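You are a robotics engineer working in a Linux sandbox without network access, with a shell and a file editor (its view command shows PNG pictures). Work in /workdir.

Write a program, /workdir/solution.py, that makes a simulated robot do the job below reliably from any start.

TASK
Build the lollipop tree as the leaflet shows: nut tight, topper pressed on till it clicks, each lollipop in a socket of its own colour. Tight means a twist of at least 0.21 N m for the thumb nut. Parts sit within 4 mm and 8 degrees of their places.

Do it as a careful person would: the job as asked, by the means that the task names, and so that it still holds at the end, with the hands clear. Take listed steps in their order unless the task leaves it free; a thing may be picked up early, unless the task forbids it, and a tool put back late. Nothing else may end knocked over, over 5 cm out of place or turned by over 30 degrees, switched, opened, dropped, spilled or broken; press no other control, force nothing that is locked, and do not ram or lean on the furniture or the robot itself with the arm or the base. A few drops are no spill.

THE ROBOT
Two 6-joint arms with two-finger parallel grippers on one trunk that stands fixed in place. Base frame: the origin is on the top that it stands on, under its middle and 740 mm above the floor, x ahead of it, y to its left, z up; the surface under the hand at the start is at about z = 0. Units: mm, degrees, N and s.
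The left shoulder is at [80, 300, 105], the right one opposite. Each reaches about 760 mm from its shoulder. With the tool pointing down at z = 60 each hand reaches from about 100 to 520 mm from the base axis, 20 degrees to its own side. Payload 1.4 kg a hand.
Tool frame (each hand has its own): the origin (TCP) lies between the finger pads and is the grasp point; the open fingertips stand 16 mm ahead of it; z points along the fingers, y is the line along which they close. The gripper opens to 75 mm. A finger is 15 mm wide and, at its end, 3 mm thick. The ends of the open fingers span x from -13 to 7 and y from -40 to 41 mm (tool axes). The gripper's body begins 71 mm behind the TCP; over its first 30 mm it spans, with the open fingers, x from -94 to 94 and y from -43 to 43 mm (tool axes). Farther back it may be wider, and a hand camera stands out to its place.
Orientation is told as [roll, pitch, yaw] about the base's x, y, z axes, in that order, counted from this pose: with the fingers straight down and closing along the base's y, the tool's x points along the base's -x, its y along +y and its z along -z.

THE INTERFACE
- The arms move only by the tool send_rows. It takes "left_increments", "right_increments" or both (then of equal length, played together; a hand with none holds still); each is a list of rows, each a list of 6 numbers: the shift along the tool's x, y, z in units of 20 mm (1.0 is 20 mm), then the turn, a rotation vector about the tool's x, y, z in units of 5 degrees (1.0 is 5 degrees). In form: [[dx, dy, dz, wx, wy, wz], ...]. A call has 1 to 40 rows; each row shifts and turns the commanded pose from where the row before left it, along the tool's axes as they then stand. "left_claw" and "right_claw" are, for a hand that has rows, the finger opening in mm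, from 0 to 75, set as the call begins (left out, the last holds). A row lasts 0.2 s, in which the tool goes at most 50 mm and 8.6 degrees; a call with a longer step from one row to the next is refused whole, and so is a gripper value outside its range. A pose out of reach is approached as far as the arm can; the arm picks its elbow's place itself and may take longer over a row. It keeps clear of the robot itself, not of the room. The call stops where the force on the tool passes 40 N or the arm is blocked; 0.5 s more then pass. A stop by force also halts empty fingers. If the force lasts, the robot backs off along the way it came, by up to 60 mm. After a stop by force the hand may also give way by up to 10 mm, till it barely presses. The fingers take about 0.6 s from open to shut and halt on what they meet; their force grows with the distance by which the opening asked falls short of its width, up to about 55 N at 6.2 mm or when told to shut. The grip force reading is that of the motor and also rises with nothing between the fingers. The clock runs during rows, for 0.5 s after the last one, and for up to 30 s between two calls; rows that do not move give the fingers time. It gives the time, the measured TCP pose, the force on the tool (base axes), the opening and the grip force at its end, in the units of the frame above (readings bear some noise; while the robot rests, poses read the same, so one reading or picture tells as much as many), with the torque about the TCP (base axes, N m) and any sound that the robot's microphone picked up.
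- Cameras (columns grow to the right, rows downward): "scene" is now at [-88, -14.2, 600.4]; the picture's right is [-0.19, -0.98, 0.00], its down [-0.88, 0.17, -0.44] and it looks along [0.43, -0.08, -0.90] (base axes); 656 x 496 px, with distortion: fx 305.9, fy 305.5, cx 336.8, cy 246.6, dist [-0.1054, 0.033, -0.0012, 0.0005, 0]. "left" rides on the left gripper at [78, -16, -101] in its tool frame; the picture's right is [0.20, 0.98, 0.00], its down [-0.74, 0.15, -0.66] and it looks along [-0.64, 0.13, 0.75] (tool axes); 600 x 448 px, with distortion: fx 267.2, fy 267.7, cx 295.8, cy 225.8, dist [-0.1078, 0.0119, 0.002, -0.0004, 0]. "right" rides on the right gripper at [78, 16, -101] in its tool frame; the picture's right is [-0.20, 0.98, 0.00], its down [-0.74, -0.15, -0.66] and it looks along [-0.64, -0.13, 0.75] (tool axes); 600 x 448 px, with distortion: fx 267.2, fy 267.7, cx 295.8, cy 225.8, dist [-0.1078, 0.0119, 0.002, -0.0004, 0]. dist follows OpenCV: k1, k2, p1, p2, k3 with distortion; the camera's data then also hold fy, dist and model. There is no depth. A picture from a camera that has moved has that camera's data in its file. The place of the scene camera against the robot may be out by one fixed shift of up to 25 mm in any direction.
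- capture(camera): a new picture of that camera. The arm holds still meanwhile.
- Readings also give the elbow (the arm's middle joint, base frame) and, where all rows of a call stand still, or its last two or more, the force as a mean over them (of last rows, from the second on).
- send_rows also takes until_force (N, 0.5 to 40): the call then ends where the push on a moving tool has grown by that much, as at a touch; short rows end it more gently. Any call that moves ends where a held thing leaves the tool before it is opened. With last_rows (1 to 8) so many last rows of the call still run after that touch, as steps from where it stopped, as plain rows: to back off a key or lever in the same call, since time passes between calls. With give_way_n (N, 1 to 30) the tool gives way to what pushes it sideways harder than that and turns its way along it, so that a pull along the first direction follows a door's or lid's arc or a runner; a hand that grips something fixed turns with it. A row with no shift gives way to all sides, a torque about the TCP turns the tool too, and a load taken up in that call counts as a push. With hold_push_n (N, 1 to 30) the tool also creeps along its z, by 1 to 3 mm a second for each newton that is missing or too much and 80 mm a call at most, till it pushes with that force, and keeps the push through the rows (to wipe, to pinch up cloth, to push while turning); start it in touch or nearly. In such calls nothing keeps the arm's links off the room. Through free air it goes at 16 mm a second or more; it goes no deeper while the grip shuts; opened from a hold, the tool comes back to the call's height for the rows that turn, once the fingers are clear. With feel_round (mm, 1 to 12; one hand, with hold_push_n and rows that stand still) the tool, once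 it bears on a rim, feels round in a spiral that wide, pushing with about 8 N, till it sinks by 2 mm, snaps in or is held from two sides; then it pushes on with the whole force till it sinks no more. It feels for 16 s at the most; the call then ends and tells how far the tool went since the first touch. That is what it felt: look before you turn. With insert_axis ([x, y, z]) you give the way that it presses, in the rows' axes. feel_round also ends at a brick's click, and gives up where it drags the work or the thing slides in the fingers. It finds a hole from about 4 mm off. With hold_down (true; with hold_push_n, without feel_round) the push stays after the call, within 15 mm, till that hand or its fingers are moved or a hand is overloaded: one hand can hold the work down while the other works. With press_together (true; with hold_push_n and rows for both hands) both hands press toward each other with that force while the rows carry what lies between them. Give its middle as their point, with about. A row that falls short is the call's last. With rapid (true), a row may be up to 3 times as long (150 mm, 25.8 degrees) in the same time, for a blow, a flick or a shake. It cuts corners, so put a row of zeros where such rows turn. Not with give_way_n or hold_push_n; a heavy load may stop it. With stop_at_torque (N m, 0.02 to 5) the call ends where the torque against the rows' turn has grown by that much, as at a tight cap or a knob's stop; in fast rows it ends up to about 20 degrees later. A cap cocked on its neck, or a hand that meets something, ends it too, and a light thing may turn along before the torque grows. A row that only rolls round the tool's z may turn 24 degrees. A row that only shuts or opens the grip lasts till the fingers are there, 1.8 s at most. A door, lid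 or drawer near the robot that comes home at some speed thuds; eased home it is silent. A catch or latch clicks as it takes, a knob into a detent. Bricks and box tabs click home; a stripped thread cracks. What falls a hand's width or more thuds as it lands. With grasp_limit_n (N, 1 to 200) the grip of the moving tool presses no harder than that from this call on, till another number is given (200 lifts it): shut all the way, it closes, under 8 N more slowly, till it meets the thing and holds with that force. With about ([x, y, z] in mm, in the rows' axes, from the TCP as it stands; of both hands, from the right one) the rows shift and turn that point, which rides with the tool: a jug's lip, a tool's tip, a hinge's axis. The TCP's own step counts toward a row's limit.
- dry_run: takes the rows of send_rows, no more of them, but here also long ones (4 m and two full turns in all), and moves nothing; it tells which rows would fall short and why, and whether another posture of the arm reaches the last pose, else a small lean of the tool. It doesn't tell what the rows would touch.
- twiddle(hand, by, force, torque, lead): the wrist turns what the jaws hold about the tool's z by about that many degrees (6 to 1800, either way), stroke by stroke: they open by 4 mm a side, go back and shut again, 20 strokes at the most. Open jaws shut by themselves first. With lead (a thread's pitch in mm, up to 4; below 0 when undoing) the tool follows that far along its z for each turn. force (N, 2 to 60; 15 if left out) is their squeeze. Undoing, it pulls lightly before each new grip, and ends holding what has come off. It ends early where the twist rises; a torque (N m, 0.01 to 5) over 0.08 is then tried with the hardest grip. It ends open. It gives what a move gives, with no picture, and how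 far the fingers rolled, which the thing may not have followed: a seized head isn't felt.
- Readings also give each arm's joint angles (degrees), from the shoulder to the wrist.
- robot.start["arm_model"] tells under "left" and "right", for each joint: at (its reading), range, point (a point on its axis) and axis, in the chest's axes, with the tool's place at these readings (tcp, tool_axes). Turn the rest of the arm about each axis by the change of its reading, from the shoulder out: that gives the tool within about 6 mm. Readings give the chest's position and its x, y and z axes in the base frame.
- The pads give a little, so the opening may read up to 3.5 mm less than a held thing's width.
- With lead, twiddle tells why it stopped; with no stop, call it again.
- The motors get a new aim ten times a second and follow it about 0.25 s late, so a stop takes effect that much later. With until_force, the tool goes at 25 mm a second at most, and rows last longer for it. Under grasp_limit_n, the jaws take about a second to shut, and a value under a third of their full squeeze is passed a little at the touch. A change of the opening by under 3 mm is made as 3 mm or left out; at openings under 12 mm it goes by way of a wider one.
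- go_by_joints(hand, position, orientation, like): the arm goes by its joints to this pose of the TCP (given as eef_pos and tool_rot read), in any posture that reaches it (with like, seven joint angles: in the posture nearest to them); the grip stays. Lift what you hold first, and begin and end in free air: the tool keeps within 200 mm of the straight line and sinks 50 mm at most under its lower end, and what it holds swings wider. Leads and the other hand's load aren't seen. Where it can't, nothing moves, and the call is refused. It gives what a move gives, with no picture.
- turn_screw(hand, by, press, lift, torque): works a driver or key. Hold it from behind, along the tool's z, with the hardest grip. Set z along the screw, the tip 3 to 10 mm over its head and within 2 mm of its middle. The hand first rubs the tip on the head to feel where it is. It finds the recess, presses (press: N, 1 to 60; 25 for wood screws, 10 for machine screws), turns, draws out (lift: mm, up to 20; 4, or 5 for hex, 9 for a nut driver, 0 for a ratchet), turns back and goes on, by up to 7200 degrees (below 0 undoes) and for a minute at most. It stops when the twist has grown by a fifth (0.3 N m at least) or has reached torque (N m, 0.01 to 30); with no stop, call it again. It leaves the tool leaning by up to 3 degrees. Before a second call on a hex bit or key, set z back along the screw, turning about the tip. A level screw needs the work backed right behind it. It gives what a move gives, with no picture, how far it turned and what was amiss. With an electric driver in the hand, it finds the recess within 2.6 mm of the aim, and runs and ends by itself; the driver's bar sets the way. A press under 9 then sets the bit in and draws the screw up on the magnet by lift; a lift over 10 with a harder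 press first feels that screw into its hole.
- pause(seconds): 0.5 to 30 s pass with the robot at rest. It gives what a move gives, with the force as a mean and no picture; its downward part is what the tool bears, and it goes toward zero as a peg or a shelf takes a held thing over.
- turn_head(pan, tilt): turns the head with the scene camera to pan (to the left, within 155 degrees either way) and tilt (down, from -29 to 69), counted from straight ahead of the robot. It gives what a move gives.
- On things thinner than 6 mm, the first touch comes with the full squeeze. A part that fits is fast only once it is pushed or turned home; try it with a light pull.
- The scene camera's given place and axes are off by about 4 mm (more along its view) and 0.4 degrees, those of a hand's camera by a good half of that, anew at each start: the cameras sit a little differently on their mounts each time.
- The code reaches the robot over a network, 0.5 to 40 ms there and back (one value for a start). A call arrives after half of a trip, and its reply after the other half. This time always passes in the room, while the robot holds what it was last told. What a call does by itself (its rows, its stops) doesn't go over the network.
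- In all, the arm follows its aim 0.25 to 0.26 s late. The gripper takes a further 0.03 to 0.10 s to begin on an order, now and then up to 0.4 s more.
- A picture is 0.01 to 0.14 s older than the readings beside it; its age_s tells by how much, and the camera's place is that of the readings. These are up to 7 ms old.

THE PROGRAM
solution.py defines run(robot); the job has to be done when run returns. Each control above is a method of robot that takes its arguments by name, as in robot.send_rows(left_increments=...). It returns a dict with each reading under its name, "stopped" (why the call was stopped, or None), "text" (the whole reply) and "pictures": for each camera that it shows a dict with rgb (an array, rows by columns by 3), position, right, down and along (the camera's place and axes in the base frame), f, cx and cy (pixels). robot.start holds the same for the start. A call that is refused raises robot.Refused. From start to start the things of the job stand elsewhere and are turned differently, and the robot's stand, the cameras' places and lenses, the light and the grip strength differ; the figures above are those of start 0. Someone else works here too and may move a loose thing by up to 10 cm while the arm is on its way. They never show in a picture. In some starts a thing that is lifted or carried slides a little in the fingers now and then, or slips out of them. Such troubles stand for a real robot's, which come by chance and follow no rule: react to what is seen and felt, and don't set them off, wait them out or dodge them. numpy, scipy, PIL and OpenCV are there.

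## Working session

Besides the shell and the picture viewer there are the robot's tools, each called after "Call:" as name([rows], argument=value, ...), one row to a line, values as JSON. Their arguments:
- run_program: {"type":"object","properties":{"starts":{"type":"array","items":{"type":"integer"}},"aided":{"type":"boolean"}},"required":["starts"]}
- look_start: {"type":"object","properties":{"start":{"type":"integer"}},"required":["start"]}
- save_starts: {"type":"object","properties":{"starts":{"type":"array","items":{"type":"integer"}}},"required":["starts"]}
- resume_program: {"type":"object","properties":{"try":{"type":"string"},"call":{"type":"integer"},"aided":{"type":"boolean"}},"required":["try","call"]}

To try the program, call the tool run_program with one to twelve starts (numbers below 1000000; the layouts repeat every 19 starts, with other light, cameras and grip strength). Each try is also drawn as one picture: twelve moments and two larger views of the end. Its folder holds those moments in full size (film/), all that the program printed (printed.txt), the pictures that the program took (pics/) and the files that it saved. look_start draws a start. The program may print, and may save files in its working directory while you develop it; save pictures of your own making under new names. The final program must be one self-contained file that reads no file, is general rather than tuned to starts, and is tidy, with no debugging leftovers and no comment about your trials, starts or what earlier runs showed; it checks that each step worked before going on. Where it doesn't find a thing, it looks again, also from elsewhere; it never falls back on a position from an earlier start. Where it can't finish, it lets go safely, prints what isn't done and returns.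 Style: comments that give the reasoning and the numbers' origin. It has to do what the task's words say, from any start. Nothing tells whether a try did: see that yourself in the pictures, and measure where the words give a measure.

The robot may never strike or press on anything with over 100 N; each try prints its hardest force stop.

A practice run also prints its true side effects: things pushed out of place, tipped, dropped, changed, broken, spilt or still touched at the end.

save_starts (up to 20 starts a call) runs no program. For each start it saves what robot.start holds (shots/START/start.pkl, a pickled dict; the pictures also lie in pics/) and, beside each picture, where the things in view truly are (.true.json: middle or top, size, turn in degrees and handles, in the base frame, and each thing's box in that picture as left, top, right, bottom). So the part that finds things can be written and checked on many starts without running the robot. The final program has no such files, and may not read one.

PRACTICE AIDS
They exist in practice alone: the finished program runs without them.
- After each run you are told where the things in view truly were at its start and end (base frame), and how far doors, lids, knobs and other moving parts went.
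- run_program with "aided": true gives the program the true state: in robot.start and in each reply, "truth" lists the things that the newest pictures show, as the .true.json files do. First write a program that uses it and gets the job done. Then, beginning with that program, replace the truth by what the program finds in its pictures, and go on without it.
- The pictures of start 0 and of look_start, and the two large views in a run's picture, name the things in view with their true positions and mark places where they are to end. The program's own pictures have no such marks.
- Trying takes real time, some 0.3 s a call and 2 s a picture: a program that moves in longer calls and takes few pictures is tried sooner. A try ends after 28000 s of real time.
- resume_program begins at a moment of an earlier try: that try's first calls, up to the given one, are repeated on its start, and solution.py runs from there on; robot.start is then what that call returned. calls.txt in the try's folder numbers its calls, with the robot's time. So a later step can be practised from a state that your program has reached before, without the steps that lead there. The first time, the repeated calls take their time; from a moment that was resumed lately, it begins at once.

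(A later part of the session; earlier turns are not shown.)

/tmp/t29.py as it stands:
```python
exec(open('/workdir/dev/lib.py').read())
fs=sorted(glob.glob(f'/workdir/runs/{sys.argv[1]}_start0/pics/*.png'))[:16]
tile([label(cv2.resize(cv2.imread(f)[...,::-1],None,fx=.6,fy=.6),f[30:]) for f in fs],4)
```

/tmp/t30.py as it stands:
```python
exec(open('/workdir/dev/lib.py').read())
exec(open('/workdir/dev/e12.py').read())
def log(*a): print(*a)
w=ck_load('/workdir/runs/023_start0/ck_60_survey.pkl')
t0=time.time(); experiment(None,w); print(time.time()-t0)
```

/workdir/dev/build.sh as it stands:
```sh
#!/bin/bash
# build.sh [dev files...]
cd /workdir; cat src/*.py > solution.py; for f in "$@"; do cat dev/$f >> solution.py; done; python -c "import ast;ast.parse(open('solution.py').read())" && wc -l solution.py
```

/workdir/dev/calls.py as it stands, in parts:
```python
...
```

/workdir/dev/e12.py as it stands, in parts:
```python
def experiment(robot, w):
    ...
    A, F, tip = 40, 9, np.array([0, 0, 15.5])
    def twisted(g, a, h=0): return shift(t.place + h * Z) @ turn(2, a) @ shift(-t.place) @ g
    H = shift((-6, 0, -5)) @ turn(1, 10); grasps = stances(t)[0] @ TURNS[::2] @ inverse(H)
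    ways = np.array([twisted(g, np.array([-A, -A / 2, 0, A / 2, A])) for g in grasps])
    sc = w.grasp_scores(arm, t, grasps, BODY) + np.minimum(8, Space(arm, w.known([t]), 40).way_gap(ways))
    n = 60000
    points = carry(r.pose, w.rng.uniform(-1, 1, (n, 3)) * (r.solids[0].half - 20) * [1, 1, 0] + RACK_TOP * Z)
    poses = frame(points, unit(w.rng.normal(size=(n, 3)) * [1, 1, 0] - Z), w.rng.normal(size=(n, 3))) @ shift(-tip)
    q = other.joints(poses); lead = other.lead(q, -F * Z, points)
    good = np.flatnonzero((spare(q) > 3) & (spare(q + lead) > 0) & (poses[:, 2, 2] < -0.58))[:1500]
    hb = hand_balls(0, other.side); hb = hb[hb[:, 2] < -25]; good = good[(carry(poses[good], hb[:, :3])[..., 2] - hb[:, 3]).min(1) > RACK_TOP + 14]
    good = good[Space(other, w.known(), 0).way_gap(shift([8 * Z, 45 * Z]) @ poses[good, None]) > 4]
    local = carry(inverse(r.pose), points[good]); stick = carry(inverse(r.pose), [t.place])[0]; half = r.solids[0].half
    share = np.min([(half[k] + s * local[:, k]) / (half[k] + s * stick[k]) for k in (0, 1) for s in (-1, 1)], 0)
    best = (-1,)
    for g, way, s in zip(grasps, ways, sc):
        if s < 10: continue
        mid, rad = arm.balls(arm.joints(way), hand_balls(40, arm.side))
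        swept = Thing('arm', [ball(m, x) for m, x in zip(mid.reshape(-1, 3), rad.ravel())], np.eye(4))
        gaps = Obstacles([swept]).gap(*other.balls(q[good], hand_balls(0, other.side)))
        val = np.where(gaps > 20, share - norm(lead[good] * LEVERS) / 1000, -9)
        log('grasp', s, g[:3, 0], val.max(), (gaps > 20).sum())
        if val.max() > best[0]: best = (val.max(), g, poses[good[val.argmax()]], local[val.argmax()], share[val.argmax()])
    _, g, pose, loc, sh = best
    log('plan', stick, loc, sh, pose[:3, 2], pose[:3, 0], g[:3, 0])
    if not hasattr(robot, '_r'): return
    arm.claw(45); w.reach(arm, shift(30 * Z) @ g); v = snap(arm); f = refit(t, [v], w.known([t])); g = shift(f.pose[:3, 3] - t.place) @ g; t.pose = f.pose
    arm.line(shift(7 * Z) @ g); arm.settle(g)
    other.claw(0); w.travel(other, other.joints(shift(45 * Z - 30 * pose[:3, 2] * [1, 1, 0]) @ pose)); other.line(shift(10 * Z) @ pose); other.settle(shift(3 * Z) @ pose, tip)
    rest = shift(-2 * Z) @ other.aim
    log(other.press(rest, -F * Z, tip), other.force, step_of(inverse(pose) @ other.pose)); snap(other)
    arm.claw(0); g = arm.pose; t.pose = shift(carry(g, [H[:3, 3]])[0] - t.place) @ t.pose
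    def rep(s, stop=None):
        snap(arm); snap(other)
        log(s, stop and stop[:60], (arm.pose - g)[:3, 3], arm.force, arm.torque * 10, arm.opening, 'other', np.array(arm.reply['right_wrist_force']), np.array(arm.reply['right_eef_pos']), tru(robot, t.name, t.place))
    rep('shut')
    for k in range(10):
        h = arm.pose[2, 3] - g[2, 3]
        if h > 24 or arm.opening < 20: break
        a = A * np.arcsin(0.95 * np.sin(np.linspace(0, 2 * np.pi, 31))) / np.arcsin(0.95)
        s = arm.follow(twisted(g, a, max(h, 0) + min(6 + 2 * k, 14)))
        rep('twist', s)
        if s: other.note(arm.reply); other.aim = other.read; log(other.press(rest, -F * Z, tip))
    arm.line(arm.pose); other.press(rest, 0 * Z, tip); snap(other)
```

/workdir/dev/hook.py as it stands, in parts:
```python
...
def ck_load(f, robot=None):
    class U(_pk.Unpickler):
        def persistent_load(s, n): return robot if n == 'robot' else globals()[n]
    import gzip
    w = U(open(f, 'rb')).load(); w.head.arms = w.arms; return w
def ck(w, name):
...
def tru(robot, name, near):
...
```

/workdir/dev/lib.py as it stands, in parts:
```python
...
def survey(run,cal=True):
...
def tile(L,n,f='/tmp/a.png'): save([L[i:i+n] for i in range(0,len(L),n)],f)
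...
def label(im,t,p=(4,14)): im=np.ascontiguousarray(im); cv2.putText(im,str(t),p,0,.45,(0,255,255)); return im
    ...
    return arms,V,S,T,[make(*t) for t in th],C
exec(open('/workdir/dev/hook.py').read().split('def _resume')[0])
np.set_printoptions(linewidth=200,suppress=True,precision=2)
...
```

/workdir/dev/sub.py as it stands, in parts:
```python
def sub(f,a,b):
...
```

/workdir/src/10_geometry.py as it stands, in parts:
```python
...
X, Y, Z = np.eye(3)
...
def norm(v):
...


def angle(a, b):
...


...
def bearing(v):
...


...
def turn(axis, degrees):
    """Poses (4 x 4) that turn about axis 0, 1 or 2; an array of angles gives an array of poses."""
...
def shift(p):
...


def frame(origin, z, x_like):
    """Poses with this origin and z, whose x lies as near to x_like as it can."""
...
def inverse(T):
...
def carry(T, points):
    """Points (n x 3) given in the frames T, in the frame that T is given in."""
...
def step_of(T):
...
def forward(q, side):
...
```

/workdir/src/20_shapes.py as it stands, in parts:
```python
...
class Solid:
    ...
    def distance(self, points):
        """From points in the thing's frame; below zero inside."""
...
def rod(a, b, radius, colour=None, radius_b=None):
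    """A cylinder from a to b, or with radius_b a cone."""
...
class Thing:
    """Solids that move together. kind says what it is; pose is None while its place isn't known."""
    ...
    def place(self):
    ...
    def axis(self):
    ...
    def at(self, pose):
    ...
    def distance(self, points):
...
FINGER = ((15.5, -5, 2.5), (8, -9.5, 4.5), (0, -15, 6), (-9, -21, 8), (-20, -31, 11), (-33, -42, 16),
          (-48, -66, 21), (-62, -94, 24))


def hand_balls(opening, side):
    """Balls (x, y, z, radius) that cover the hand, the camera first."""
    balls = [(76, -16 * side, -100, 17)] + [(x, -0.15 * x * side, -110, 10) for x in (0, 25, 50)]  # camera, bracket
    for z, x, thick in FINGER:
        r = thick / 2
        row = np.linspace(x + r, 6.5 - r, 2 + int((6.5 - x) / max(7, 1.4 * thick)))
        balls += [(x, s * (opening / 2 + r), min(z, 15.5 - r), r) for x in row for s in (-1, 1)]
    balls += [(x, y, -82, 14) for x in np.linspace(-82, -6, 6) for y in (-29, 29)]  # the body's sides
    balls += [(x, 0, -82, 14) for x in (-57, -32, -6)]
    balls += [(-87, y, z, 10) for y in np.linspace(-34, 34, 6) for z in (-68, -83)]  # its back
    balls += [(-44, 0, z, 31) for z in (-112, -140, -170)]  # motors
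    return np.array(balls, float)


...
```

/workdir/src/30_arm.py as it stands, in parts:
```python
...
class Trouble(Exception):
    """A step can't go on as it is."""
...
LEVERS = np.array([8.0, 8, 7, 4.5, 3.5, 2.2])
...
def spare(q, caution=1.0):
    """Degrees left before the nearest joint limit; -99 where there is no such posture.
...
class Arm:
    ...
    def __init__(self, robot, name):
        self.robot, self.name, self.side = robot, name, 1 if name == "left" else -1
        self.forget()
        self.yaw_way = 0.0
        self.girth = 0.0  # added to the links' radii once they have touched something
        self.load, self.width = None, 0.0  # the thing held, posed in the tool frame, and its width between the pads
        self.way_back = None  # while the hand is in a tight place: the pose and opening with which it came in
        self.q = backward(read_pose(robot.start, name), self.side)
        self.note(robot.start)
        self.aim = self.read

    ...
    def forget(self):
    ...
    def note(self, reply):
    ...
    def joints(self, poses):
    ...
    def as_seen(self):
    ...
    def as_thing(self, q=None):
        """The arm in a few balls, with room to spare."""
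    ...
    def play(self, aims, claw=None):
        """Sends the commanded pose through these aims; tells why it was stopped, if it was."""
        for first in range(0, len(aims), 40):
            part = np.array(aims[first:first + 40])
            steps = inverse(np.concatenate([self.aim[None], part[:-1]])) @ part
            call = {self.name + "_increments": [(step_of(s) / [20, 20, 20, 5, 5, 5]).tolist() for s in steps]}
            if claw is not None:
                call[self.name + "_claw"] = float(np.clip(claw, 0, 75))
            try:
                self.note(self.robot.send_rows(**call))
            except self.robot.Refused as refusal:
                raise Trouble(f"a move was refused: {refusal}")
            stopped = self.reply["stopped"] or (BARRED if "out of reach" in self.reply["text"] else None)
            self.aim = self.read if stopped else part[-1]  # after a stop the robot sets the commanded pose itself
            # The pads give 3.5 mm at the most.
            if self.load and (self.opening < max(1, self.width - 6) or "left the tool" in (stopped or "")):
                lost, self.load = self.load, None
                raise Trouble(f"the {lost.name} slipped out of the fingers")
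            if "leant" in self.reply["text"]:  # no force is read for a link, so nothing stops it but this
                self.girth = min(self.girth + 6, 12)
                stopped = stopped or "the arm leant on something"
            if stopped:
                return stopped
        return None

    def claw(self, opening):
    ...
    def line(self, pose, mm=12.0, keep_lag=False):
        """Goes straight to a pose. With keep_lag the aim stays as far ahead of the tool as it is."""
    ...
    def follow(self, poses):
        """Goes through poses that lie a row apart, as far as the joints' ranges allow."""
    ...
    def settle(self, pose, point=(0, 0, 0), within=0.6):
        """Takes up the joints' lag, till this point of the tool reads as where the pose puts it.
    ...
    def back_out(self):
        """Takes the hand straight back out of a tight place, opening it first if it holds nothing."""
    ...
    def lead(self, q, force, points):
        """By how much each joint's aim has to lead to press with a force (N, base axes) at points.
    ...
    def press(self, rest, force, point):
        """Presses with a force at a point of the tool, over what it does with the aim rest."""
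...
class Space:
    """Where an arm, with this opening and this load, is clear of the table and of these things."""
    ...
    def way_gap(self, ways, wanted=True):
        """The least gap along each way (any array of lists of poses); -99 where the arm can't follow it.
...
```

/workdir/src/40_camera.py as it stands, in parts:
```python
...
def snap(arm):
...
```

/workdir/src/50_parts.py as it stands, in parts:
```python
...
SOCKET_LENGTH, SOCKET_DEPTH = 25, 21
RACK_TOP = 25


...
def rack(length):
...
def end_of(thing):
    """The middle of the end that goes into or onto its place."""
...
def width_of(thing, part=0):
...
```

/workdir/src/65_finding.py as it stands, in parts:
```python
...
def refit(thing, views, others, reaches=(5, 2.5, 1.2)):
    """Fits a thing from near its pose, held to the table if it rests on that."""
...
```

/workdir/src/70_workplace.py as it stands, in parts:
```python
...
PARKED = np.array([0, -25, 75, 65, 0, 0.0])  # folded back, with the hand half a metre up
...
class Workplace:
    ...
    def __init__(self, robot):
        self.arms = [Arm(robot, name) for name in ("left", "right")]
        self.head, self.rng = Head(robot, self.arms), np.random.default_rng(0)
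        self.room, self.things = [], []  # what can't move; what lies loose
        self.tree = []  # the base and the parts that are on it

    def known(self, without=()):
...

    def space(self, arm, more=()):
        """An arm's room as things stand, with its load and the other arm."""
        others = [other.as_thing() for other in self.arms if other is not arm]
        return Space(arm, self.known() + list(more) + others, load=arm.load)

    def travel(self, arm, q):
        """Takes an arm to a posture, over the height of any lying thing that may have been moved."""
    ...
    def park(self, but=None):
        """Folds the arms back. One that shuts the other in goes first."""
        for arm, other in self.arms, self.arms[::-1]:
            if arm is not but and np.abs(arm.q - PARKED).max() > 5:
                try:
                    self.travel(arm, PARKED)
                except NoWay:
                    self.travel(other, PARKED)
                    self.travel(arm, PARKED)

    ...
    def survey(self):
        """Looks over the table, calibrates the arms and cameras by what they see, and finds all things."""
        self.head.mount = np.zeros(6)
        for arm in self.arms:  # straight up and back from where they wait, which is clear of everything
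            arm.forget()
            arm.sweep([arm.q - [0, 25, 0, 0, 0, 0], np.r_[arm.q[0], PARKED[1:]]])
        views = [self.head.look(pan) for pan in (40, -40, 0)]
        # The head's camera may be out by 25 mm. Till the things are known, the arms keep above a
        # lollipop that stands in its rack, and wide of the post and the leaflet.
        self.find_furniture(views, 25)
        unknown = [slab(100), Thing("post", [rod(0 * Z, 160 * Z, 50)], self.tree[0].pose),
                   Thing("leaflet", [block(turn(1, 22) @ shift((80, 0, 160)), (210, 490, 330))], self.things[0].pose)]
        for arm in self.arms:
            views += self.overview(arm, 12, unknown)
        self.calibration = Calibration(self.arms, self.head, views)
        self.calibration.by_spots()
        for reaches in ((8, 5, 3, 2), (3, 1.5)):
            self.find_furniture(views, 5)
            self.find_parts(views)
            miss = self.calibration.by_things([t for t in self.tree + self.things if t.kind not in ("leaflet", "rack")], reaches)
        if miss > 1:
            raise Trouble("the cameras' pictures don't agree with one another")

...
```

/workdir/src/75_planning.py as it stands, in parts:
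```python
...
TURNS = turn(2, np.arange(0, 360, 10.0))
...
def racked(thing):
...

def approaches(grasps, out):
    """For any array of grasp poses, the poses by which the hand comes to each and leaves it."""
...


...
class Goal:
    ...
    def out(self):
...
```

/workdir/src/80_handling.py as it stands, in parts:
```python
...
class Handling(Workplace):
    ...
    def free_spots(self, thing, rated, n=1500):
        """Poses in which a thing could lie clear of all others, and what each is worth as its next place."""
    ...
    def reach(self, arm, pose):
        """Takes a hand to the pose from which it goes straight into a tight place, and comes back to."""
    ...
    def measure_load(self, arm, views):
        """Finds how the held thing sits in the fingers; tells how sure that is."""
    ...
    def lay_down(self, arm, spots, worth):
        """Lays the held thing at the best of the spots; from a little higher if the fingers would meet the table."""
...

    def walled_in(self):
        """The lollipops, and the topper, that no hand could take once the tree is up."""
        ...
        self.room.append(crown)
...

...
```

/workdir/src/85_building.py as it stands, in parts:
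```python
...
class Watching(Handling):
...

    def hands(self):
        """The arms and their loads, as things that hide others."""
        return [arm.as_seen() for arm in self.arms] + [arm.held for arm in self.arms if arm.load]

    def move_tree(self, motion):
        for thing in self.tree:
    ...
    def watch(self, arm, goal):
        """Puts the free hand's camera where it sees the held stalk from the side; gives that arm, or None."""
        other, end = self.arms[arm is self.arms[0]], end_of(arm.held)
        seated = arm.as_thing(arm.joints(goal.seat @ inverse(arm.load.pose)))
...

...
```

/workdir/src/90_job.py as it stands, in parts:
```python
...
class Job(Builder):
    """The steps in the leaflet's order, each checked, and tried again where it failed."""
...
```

View /tmp/a.png

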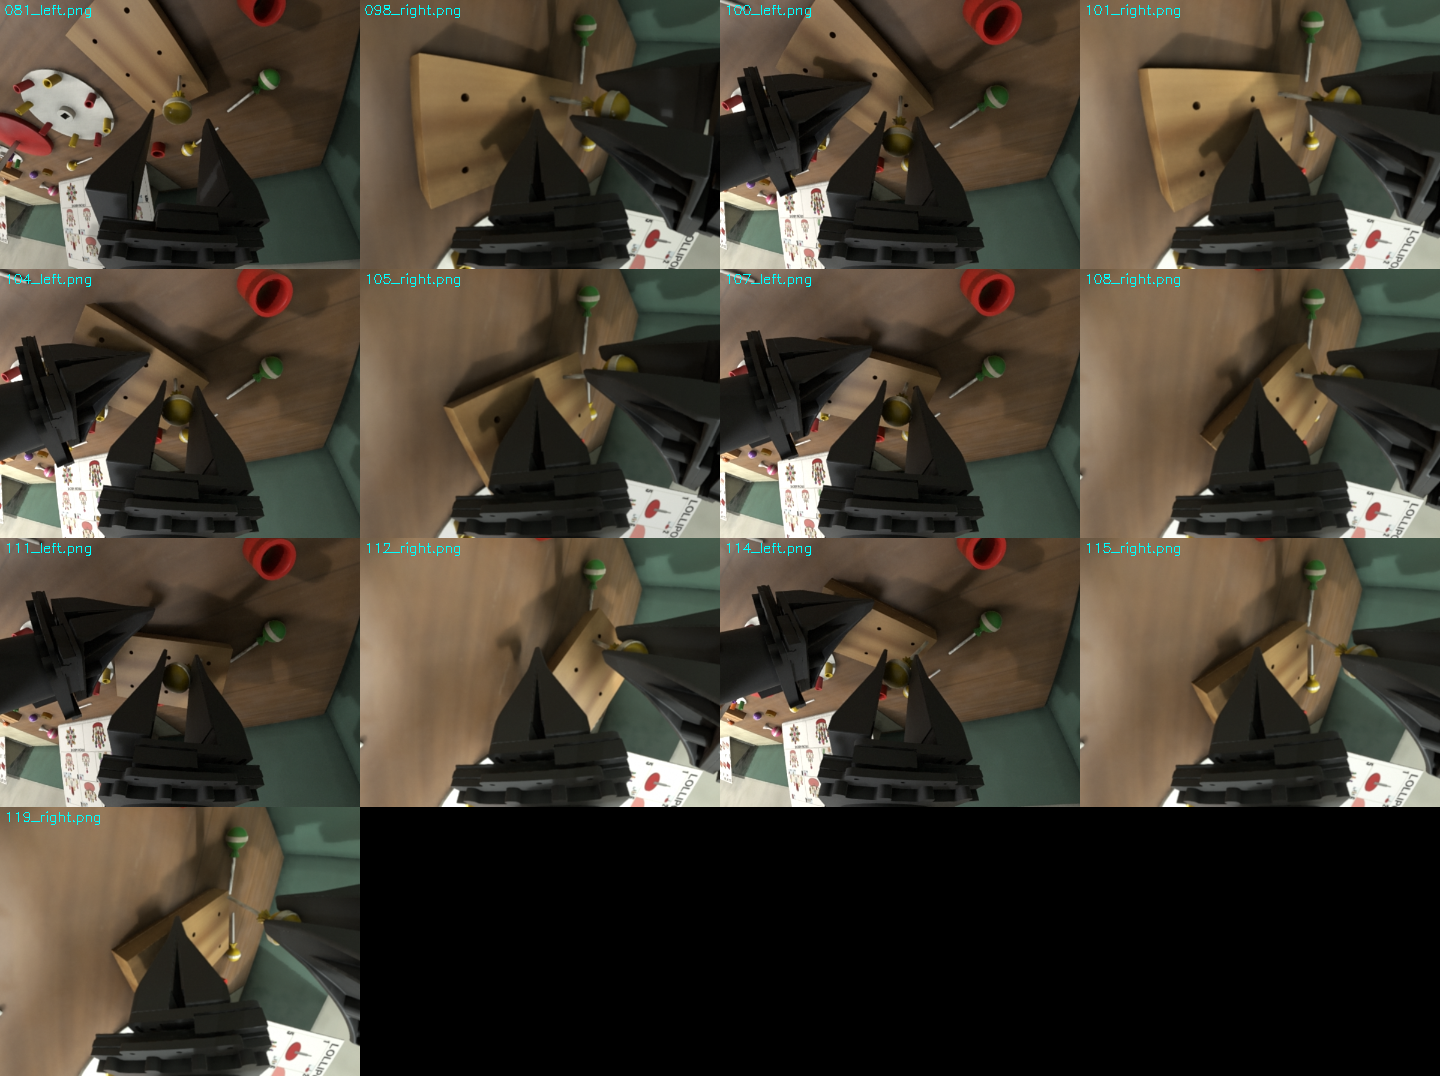

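```bash
cd /workdir; python - <<'EOF'
s=open('dev/e12.py').read()
s=s.replace("lead = other.lead(q, -F * Z, points)","lead = other.lead(q, -F * Z, points); give = norm((forward(q + lead / F, 1) - forward(q, 1))[:, :3, 3])")
s=s.replace("share - norm(lead[good] * LEVERS) / 1000","share * np.minimum(1.5, 78 / give[good] / F)")
s=s.replace("share[val.argmax()])\n","share[val.argmax()], give[good[val.argmax()]])\n")
s=s.replace("_, g, pose, loc, sh = best","_, g, pose, loc, sh, gv = best; F = min(14, 78 / gv); log('F', F, gv)")
s=s.replace("log(other.press(rest, -F * Z, tip), other.force, step_of(inverse(pose) @ other.pose)); snap(other)","s = other.press(rest, -F * Z, tip); log(s, other.force, step_of(inverse(pose) @ other.pose)); snap(other)\n    if s: return")
s=s.replace("min(6 + 2 * k, 14)","min(4 + 2 * k, 12)")
open('dev/e12.py','w').write(s)
EOF
python /tmp/t30.py; dev/build.sh hook.py e12.py
```

```text
grasp 18.0 [-0.17 -0.97 -0.15] 0.5434172890766621 53
grasp 18.0 [-0.49 -0.86 -0.15] 0.5130696626719767 39
grasp 18.0 [-0.76 -0.64 -0.16] 0.5130696626719767 40
grasp 18.0 [-0.93 -0.34 -0.16] 0.5130696626719767 47
grasp 18.0 [-0.99 -0.   -0.17] 0.5482824469386072 72
grasp 18.0 [-0.93  0.33 -0.18] 0.5130696626719767 119
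grasp 18.0 [-0.76  0.63 -0.18] 0.5382147434421979 163
grasp 18.0 [-0.49  0.85 -0.19] 0.5434172890766621 173
F 6.782973648781413 11.499381250583658
plan [35.32 26.72 83.15] [ 6.07 10.28 25.  ] 0.727489487348071 [ 0.22  0.72 -0.65] [-0.94  0.33  0.05] [-0.99 -0.   -0.17]
10.737558364868164
2759 solution.py
```

Call:
resume_program(try="023_start0", call=60, aided=true)

```text
start 0: the program ran to its end; ended at 186 s after 39 calls; force stops 2, the hardest at 40 N; side effects: lt block is still touched; lt pop is still touched; picture: runs/036_start0/film.png
truly, at the start (base frame, mm): short sleeve middle [485.0, 202.0, 11.0], turned -13.0 degrees; long sleeve middle [312.0, 422.0, 23.0], turned -7.0 degrees; large tier middle [325.0, 115.0, 15.0], turned -89.0 degrees; small tier middle [324.0, -253.0, 15.0], turned 13.0 degrees; red lollipop middle [141.0, -32.0, 9.0], turned 76.0 degrees; yellow lollipop middle [273.0, -493.0, 9.0], turned 78.0 degrees; red lollipop middle [259.0, -555.0, 9.0], turned 91.0 degrees; yellow lollipop middle [348.0, 326.0, 51.0], turned 108.0 degrees; red lollipop middle [180.0, -387.0, 9.0], turned 151.0 degrees; yellow lollipop middle [453.0, -32.0, 9.0], turned -5.0 degrees; red lollipop middle [167.0, 216.0, 9.0], turned -56.0 degrees; yellow lollipop middle [495.0, 290.0, 9.0], turned 19.0 degrees; green lollipop middle [130.0, -134.0, 9.0], turned -158.0 degrees; purple lollipop middle [82.0, 62.0, 9.0], turned 15.0 degrees; orange lollipop middle [112.0, -498.0, 9.0], turned -120.0 degrees; green lollipop middle [424.0, 395.0, 9.0], turned -146.0 degrees
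truly, at the end (base frame, mm): short sleeve middle [485.0, 202.0, 11.0], turned -13.0 degrees; long sleeve middle [316.0, 425.0, 23.0], turned -11.0 degrees; large tier middle [325.0, 115.0, 15.0], turned -89.0 degrees; small tier middle [324.0, -253.0, 15.0], turned 13.0 degrees; red lollipop middle [141.0, -32.0, 9.0], turned 76.0 degrees; yellow lollipop middle [273.0, -493.0, 9.0], turned 78.0 degrees; red lollipop middle [259.0, -555.0, 9.0], turned 91.0 degrees; yellow lollipop middle [337.0, 332.0, 87.0], turned 101.0 degrees; red lollipop middle [180.0, -387.0, 9.0], turned 151.0 degrees; red lollipop middle [167.0, 216.0, 9.0], turned -56.0 degrees; yellow lollipop middle [495.0, 290.0, 9.0], turned 19.0 degrees; green lollipop middle [130.0, -134.0, 9.0], turned -158.0 degrees; purple lollipop middle [82.0, 62.0, 9.0], turned 15.0 degrees; orange lollipop middle [112.0, -498.0, 9.0], turned -120.0 degrees; green lollipop middle [424.0, 395.0, 9.0], turned -146.0 degrees; purple lollipop middle [447.0, -320.0, 9.0], turned -159.0 degrees
```

```bash
cd /workdir; grep -v grasp runs/036_start0/log.txt | cut -c1-300; python /tmp/t29.py 036
```

```text
60 F 6.78 11.5
60 plan [35.3 26.7 83.1] [ 6.1 10.3 25. ] 0.73 [ 0.2  0.7 -0.7] [-0.9  0.3  0.1] [-1.  -0.  -0.2]
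76 None [-0.3 -0.2  6.6] [-0.6 -4.5 -0.4  0.8 -0.2 -0.2]
80 shut None [0. 0. 0.] [0.7 1.9 3.5] [-4.9  0.3  2.9] 24.3 other [ 0.3 -1.   7.2] [313.9 294.   40.4] (array([347., 329.,  52.]), 110.0, 1)
83 twist stopped in row 23 (left hand): the force on the tool passed  [4.  1.5 1.3] [-0.8 -2.3 -7. ] [ 4.1 -2.2 -0.2] 24.0 other [ 0.   0.3 -0.5] [315.2 298.4  49.1] (array([347., 331.,  54.]), 77.0, 1)
84 stopped in row 10 (left hand): the force on the tool passed its limit at 40 N (the readings are from after the stop); the commanded pose is now the measured one
87 twist None [-1.4  1.7  3.9] [1.5 0.8 0.9] [-2.4  2.5  1.7] 24.0 other [ 0.9 -0.8  0.9] [320.5 294.6  47. ] (array([340., 330.,  60.]), 100.0, 2)
90 twist None [-2.6  2.2 10.6] [ 0.2 -0.4 -1.2] [0.3 0.1 0.4] 23.7 other [ 0.5 -0.8 -0.2] [320.3 294.3  46.5] (array([339., 331.,  67.]), 102.0, 3)
93 twist None [-2.   1.1 20. ] [ 0.6 -0.1  0.5] [0.3 0.1 0. ] 23.7 other [-0.3 -0.6  0.3] [320.2 294.1  46. ] (array([340., 330.,  76.]), 102.0, 3)
96 twist None [-2.6  1.2 31. ] [ 0.4 -0.1  0.1] [0.3 0.  0.2] 23.7 other [-0.6  0.3 -0.9] [320.1 294.   45.8] (array([339., 330.,  87.]), 102.0, 3)
```

View /tmp/a.png

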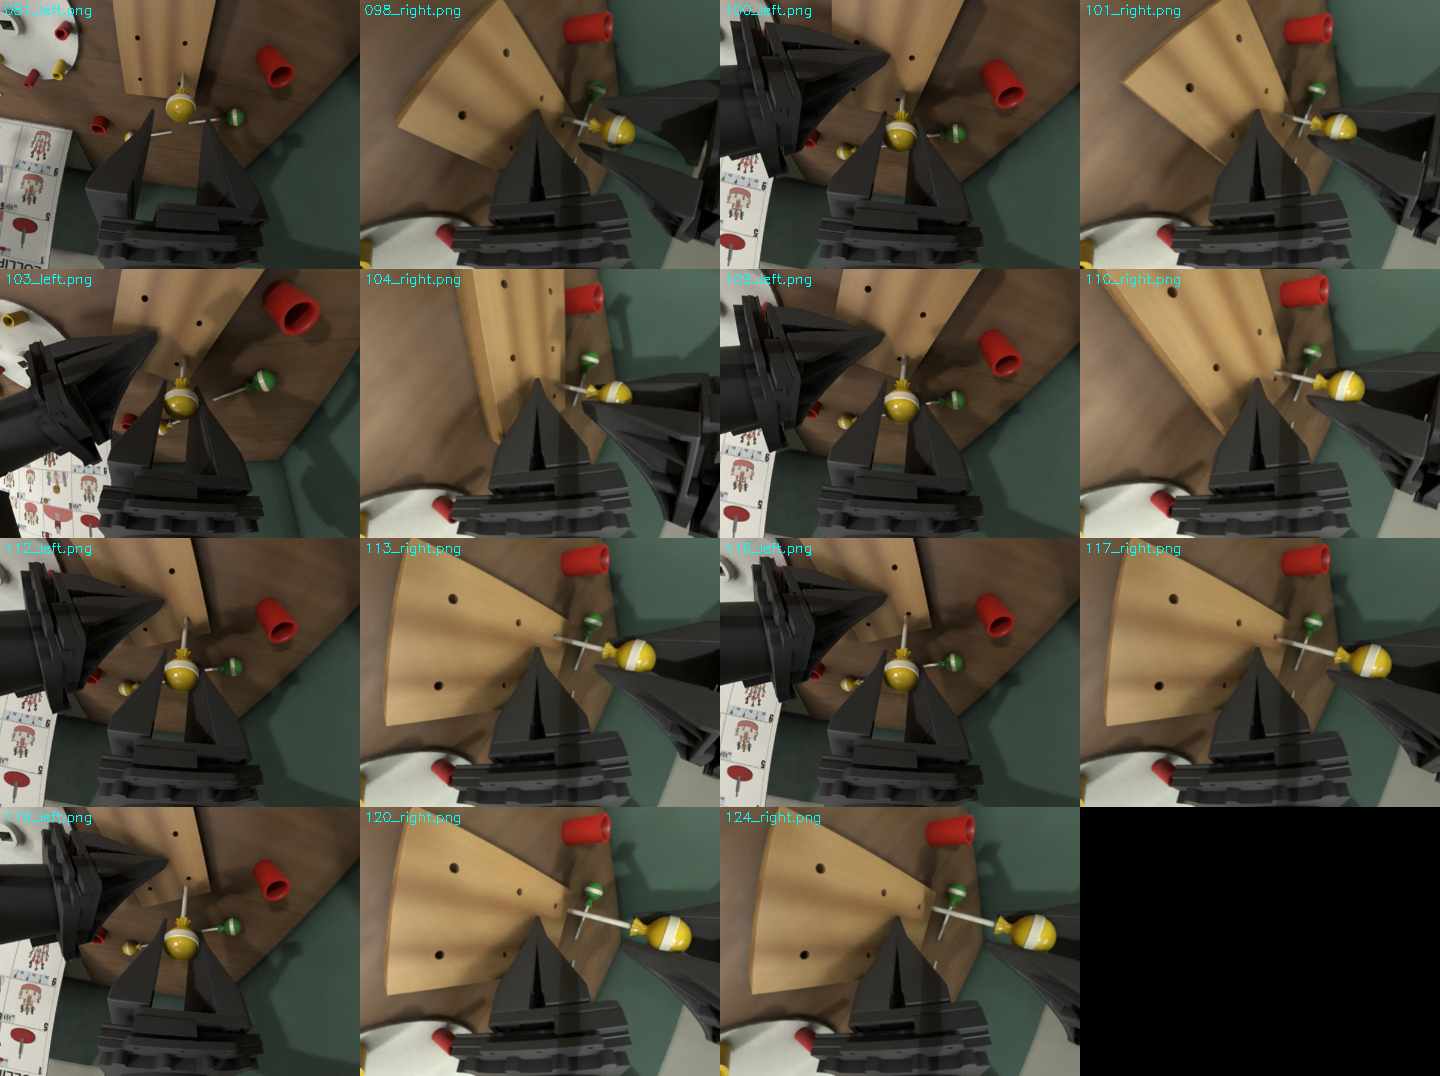

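```bash
cd /workdir; cat > /tmp/t31.py <<'EOF'
exec(open('/workdir/dev/lib.py').read())
fs=sorted(glob.glob(f'/workdir/runs/{sys.argv[1]}_start0/pics/*left.png'))[:8]
tile([label(cv2.resize(cv2.imread(f)[60:240,200:400,::-1],None,fx=2,fy=2,interpolation=cv2.INTER_CUBIC),f[30:]) for f in fs],4)
EOF
python /tmp/t31.py 036; python dev/calls.py 036_start0 15 35 60
```

```text
15 r 2 {} 142.2 [315.  296.9  43.9] [0.4 0.7 0.6] 0.0 None right joints allow a turn about the tool's z of: [30.0, -200
16 r 12 {} 145.2 [314.9 293.8  40.1] [-0.3 -0.2  6.6] 0.0 None right joints allow a turn about the tool's z of: [30.0, -200
17 capture {'camera': 'right'}
18 l 2 {'left_claw': 0.0} 146.3 [348.  328.5  79.7] [0.7 1.9 3.5] 24.3 None left joints allow a turn about the tool's z of: [50.0, -130.
19 capture {'camera': 'left'}
20 capture {'camera': 'right'}
21 l 33 {} 151.3 [352.1 328.8  80.9] [-0.8 -2.3 -7. ] 24.0 stopped in row 23 (left hand): the force on the tool passed its limit at 40 N (the readings are from after the stop); the commanded pose is now the measured one left joints allow a turn about the tool's z of: [90.0, -160.
22 capture {'camera': 'left'}
23 capture {'camera': 'right'}
24 r 13 {} 153.8 [321.5 296.2  49.1] [ 0.2 -0.1  0.1] 0.0 stopped in row 10 (left hand): the force on the tool passed its limit at 40 N (the readings are from after the stop); the commanded pose is now the measured one right joints allow a turn about the tool's z of: [30.0, -200
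25 l 39 {} 162.2 [346.6 330.2  83.5] [1.5 0.8 0.9] 24.0 None left joints allow a turn about the tool's z of: [110.0, -80.
26 capture {'camera': 'left'}
27 capture {'camera': 'right'}
28 l 32 {} 169.1 [345.4 330.7  90.2] [ 0.2 -0.4 -1.2] 23.7 None left joints allow a turn about the tool's z of: [110.0, -80.
29 capture {'camera': 'left'}
30 capture {'camera': 'right'}
31 l 33 {} 176.3 [346.  329.6  99.6] [ 0.6 -0.1  0.5] 23.7 None left joints allow a turn about the tool's z of: [110.0, -130
32 capture {'camera': 'left'}
33 capture {'camera': 'right'}
34 l 33 {} 183.5 [345.4 329.7 110.6] [ 0.4 -0.1  0.1] 23.7 None left joints allow a turn about the tool's z of: [110.0, -130
```

View /tmp/a.png

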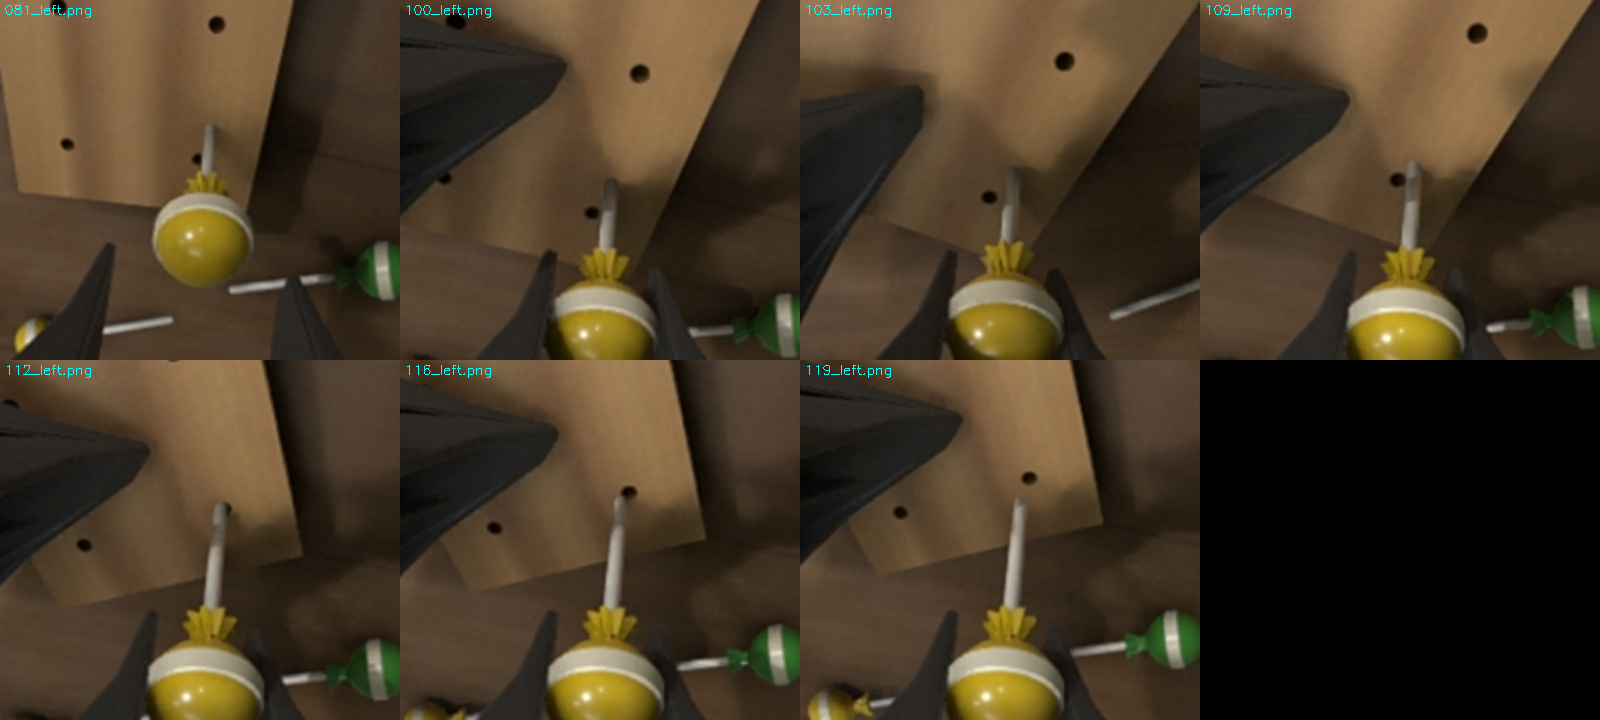

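```bash
cd /workdir; cat > /tmp/t31.py <<'EOF'
exec(open('/workdir/dev/lib.py').read())
fs=sorted(glob.glob(f'/workdir/runs/{sys.argv[1]}_start0/pics/*left.png'))[:12]
tile([label(cv2.resize(cv2.imread(f)[20:260,170:430,::-1],None,fx=1.4,fy=1.4,interpolation=cv2.INTER_CUBIC),f[30:]) for f in fs],4)
EOF
python /tmp/t31.py 026
```

```text
(no output)
```

View /tmp/a.png

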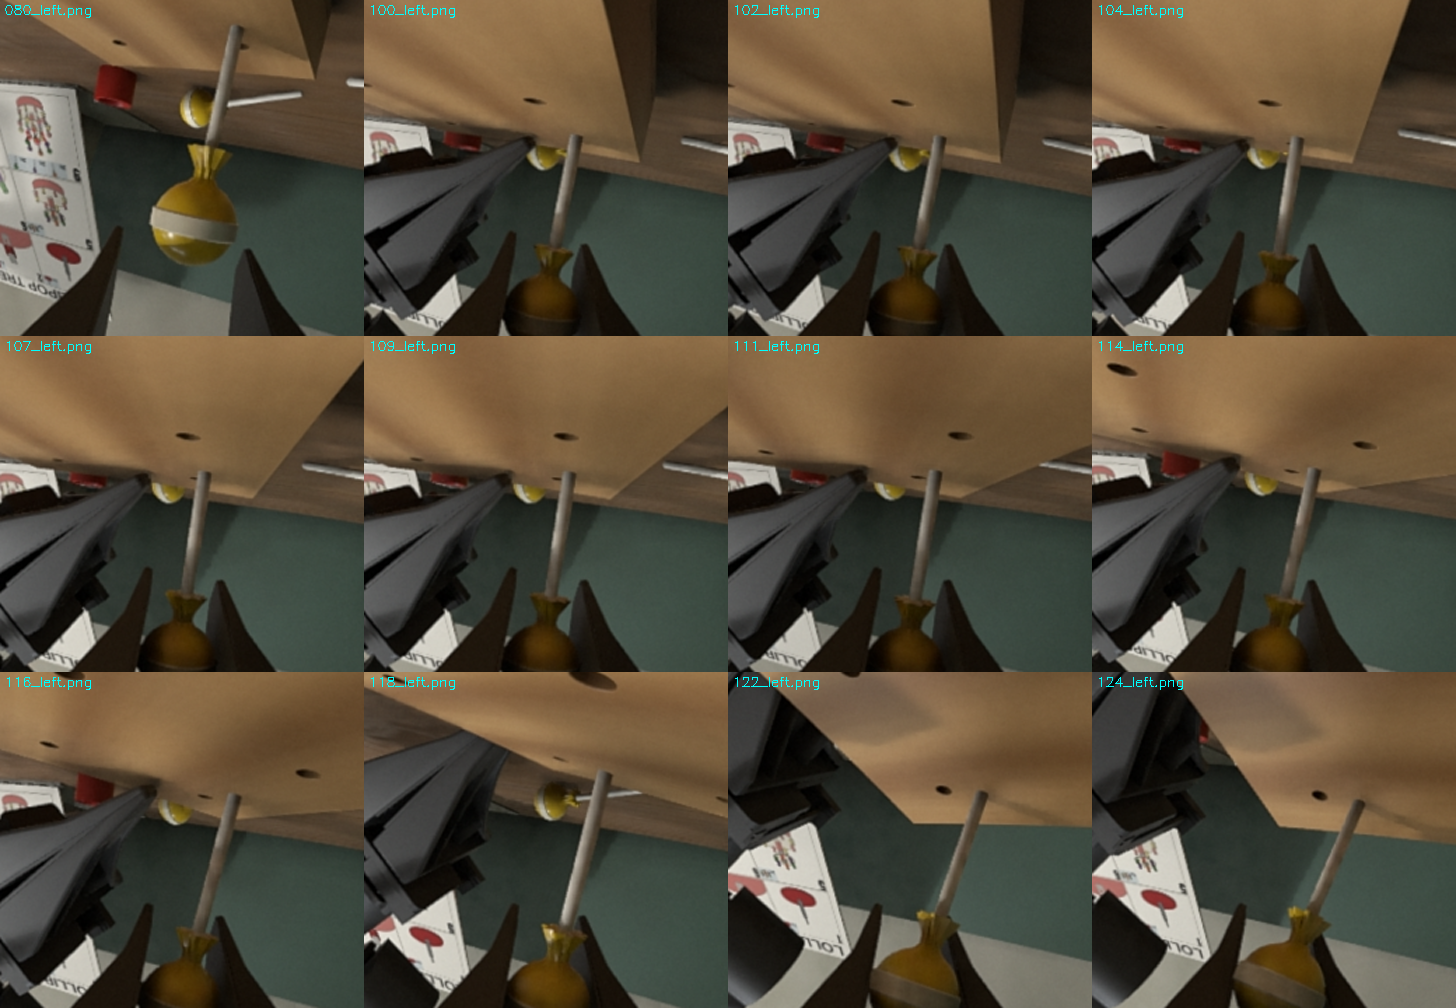

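```bash
cd /workdir; cat dev/sub.py; cat > /tmp/t32.py <<'EOF'
exec(open('/workdir/dev/lib.py').read())
import glob
for f in sorted(glob.glob('/workdir/runs/0[23]*/ck_*_survey.pkl')):
    try: w=ck_load(f)
    except Exception as e: continue
    for t in w.things:
        if racked(t):
            for r in w.things:
                if r.kind=='rack' and r.distance(end_of(t))<5:
                    p=carry(inverse(r.pose),[t.place+t.axis*(t.place[2]-RACK_TOP)/-t.axis[2]])[0]
                    print(f[14:], r.name, p, (p[:2]+[r.solids[0].half[0],0])%48-24, angle(t.axis,-Z), r.distance(end_of(t)))
EOF
python /tmp/t32.py
```

```text
def sub(f,a,b):
    f='/workdir/src/'+[x for x in __import__('os').listdir('/workdir/src') if x.startswith(f)][0]
    s=open(f).read(); assert s.count(a)==1,(f,a,s.count(a)); open(f,'w').write(s.replace(a,b))
def cut(f,a,b,new):
    "replace from the start of a up to the start of b (None: the end)"
    f='/workdir/src/'+[x for x in __import__('os').listdir('/workdir/src') if x.startswith(f)][0]
    s=open(f).read(); assert s.count(a)==1,(f,a,s.count(a)); i=s.index(a); j=s.index(b,i+1) if b else len(s); open(f,'w').write(s[:i]+new+s[j:])
022_start0/ck_60_survey.pkl 144 mm rack [34.35 25.72 24.52] [-13.65   1.72] 1.2406468729863214 -8.811850638187252
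023_start0/ck_60_survey.pkl 144 mm rack [34.79 25.59 24.74] [-13.21   1.59] 1.2518000522509034 -5.967159804329639
023_start13/ck_60_survey.pkl 144 mm rack [ -0.8  -24.51  25.71] [-0.8  -0.51] 2.171067991417564 -8.300257943790406
023_start15/ck_60_survey.pkl 144 mm rack [ 0.39 22.55 25.03] [ 0.39 -1.45] 6.256318011894306 -6.860241821232329
031_start13/ck_60_survey.pkl 144 mm rack [ -1.33 -24.05  25.47] [-1.33 -0.05] 2.1279487357110396 -8.058853542711843
031_start15/ck_60_survey.pkl 144 mm rack [-1.22 22.28 24.96] [-1.22 -1.72] 7.355573410547496 -7.623095256575497
```

```bash
cd /workdir; cp -r src dev/old/src_036; python - <<'EOF'
exec(open('/workdir/dev/sub.py').read())
sub('50','RACK_TOP = 25\n','RACK_TOP, RACK_CELL = 25, 48  # a rack has a hole in the middle of each square of this size\n')
sub('75','''def approaches(grasps, out):''','''def wedged_in(thing, others):
    """The rack in whose wood a lollipop's stick is wedged, well beside any hole; or None."""
    for other in others if racked(thing) else []:
        if other.kind == "rack" and other.distance(end_of(thing)) < 0:
            entry = carry(inverse(other.pose), [thing.place + thing.axis * (RACK_TOP - thing.place[2]) / thing.axis[2]])[0]
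            if norm((entry[:2] + other.solids[0].half[0] * X[:2]) % RACK_CELL - RACK_CELL / 2) > 6:
                return other
    return None


def approaches(grasps, out):''')
sub('30','''        self.forget()
        self.yaw_way = 0.0
''','''        self.forget()
        self.partner = None  # the other arm
        self.yaw_way = 0.0
''')
sub('30','''            self.aim = self.read if stopped else part[-1]  # after a stop the robot sets the commanded pose itself
''','''            self.aim = self.read if stopped else part[-1]
            if self.reply["stopped"]:  # the robot then sets both commanded poses to the measured ones
                self.partner.note(self.reply)
                self.partner.aim = self.partner.read
''')
sub('70','''        self.head, self.rng =''','''        self.arms[0].partner, self.arms[1].partner = self.arms[::-1]
        self.head, self.rng =''')
sub('70','''        others = [other.as_thing() for other in self.arms if other is not arm]
        return Space(arm, self.known() + list(more) + others, load=arm.load)''','''        return Space(arm, [*self.known(), *more, arm.partner.as_thing()], load=arm.load)''')
sub('70','''        for arm, other in self.arms, self.arms[::-1]:
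''','''        for arm in self.arms:
''')
sub('70','self.travel(other, PARKED)','self.travel(arm.partner, PARKED)')
sub('85','other, end = self.arms[arm is self.arms[0]], end_of(arm.held)','other, end = arm.partner, end_of(arm.held)')
sub('80','''    def walled_in(self):''','''    def holding_plan(self, thing, rack):
        """The arm that holds a rack down while the other works on this lollipop in it; its pose and force."""
        half, stick = rack.solids[0].half[:2], carry(inverse(rack.pose), [thing.place])[0, :2]
        spots = self.rng.uniform(-1, 1, (60000, 2)) * (half - 18)
        points = carry(rack.pose, np.c_[spots, np.full(len(spots), RACK_TOP)])
        ahead, roll = self.rng.normal(size=(2, len(spots), 3))
        poses = frame(points, ahead * [0.8, 0.8, 0] - Z, roll) @ shift(-FINGERTIP)
        # The share of the press that holds the stick's place down, against tipping over any edge.
        share = np.minimum((half + spots) / (half + stick), (half - spots) / (half - stick)).min(1)
        other_hand = Thing("hand", [rod(0 * Z, 45 * Z, 55), rod(40 * Z, 300 * Z, 125)], shift(thing.place))
        holder = max(self.arms, key=lambda arm: norm(arm.foot - thing.place))  # the nearer arm has the harder part
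        q = holder.joints(poses)
        lead = holder.lead(q, -Z, points)
        # An arm whose aim is 90 mm off counts as blocked.
        force = np.minimum(12, 78 / norm((forward(q + lead, holder.side) - forward(q, holder.side))[:, :3, 3]))
        scores = np.minimum(share * force, 3.5) * np.minimum(norm(spots - stick), 70)
        good = np.flatnonzero((spare(q) > 3) & (spare(q + lead * force[:, None]) > 0) & (poses[:, 2, 2] < -0.58))
        good = good[np.argsort(-scores[good])][:800]
        good = good[Space(holder, self.known() + [other_hand], 0).way_gap(shift([8 * Z, 45 * Z]) @ poses[good, None]) > 4]
        if not len(good):
            raise Trouble("no hand can hold the rack down")
        log("hold", stick, spots[good[0]], share[good[0]], force[good[0]], poses[good[0], :3, 2])
        return holder, poses[good[0]], force[good[0]]

    def work_loose(self, thing, rack):
        """Draws a wedged lollipop out of its rack, and lays it down.

        The wood grips the stick with about 10 N, and the rack weighs 1.5. So one hand holds the rack,
        and the other twists the stick to and fro: while it turns, a light pull draws it out.
        """
        holder, pose, force = self.holding_plan(thing, rack)
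        arm, held = holder.partner, shift((-6, 0, -5)) @ turn(1, 10)  # deep in the fingers, or it would work out of them
        swings = turn(2, 40 * np.sin(np.linspace(0, 2 * np.pi, 37)))
        holder.claw(0)
        self.reach(holder, shift(45 * Z) @ pose)
        holder.line(shift(10 * Z) @ pose)
        holder.settle(shift(3 * Z) @ pose, FINGERTIP)
        rest, turns = shift(-2 * Z) @ holder.aim, frame(np.zeros(3), thing.axis, X) @ TURNS
        ways = shift(thing.place) @ turns[:, None] @ swings[::3] @ inverse(held)
        gaps = Space(arm, self.known([thing]) + [holder.as_seen()], 45).way_gap(np.concatenate([ways, shift(30 * Z) @ ways], 1))
        log("twister", gaps.max())
        if gaps.max() < 12:
            raise Trouble("no hand has room to twist the wedged lollipop")
        grasp = ways[ndimage.gaussian_filter1d(np.maximum(gaps, 0), 1, mode="wrap").argmax(), 0]
        arm.claw(45)
        self.travel(arm, arm.joints(shift(30 * Z) @ grasp))
        arm.way_back = shift(30 * Z) @ grasp, 45
        for _ in range(5):  # a stop by force also ends the press, so it then begins anew
            if holder.press(rest, -force * Z, FINGERTIP):
                break
            thing.pose = refit(thing, [snap(arm)], self.known([thing])).pose
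            grasp = frame(thing.place, thing.axis, (grasp @ held)[:3, 0]) @ inverse(held)
            arm.line(shift(7 * Z) @ grasp)
            arm.settle(grasp)
            arm.claw(0)
            for _ in range(12):
                thing.pose = shift((arm.pose @ held)[:3, 3]) @ frame(np.zeros(3), thing.axis, (grasp @ held)[:3, 0])
                log("twist", end_of(thing), arm.force, arm.torque * 10, arm.opening, np.array(arm.reply[holder.name + "_wrist_force"]), np.array(arm.reply[holder.name + "_eef_pos"]), tru(arm.robot, thing.name, thing.place))
                if end_of(thing)[2] > RACK_TOP + 6 or arm.opening < width_of(thing) - 5:
                    break
                stopped = arm.follow(shift(7 * Z) @ thing.pose @ swings @ inverse(held))  # 7 mm ahead, it pulls with 2 N
                snap(arm)
                if stopped:
                    log("stopped", stopped[:80])
                    break
            if end_of(thing)[2] > RACK_TOP + 6 and arm.opening > width_of(thing) - 5:
                self.things.remove(thing)
                arm.load, arm.width = thing.at(held), width_of(thing)
                arm.way_back = shift(25 * Z) @ arm.pose, 45
                break
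            arm.back_out()
            arm.way_back = shift(30 * Z) @ grasp, 45
        arm.back_out()
        holder.press(rest, 0 * Z, FINGERTIP)
        holder.back_out()
        rack.pose = refit(rack, [snap(arm), snap(holder)], self.hands(), (12, 6, 3, 1.5)).pose
        log("rack", rack.place, bearing(rack.pose[:3, 0]))
        if not arm.load:
            raise Trouble("the wedged lollipop doesn't come out of its rack")
        self.measure_load(arm, [arm.last_view])
        self.lay_down(arm, *self.free_spots(arm.held, None))

    def walled_in(self):''')
sub('20','''def hand_balls(opening, side):''','''FINGERTIP = 15.5 * Z


def hand_balls(opening, side):''')
sub('20','''          (-48, -66, 21), (-62, -94, 24))


FINGERTIP''','''          (-48, -66, 21), (-62, -94, 24))
FINGERTIP''')
sub('85','''    def hands(self):
        """The arms and their loads, as things that hide others."""
        return [arm.as_seen() for arm in self.arms] + [arm.held for arm in self.arms if arm.load]

''','')
sub('70','''    def space(self, arm, more=()):''','''    def hands(self):
        """The arms and their loads, as things that hide others."""
        return [arm.as_seen() for arm in self.arms] + [arm.held for arm in self.arms if arm.load]

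    def space(self, arm, more=()):''')
s=open('dev/hook.py').read()
s=s.replace("w.head.arms = w.arms; return w","w.head.arms = w.arms; w.arms[0].partner, w.arms[1].partner = w.arms[::-1]; return w")
open('dev/hook.py','w').write(s)
EOF
cat > dev/e13.py <<'EOF'
def experiment(robot, w):
    if w is None:
        w = Job(robot); w.survey(); ck(w, 'survey')
    w.play = 12; w.searched = None; w.failed = []
    for a in w.arms: a.width = 0; a.aim = a.read
    for t in list(w.things):
        r = wedged_in(t, w.things)
        if r:
            log('rack', r.place, bearing(r.pose[:3, 0]))
            w.work_loose(t, r)
    w.park()
EOF
cat > /tmp/t30.py <<'EOF'
exec(open('/workdir/dev/lib.py').read())
def log(*a): print(*a)
w=ck_load('/workdir/runs/023_start0/ck_60_survey.pkl')
t=[t for t in w.things if wedged_in(t,w.things)][0]
t0=time.time(); w.holding_plan(t,wedged_in(t,w.things)); print(time.time()-t0)
EOF
python /tmp/t30.py; dev/build.sh hook.py e13.py
```

```text
2817 solution.pyTraceback (most recent call last):
  File "/tmp/t30.py", line 5, in <module>
    t0=time.time(); w.holding_plan(t,wedged_in(t,w.things)); print(time.time()-t0)
                    ~~~~~~~~~~~~~~^^^^^^^^^^^^^^^^^^^^^^^^^
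  File "/workdir/src/80_handling.py", line 251, in holding_plan
    raise Trouble("no hand can hold the rack down")
Trouble: no hand can hold the rack down
```

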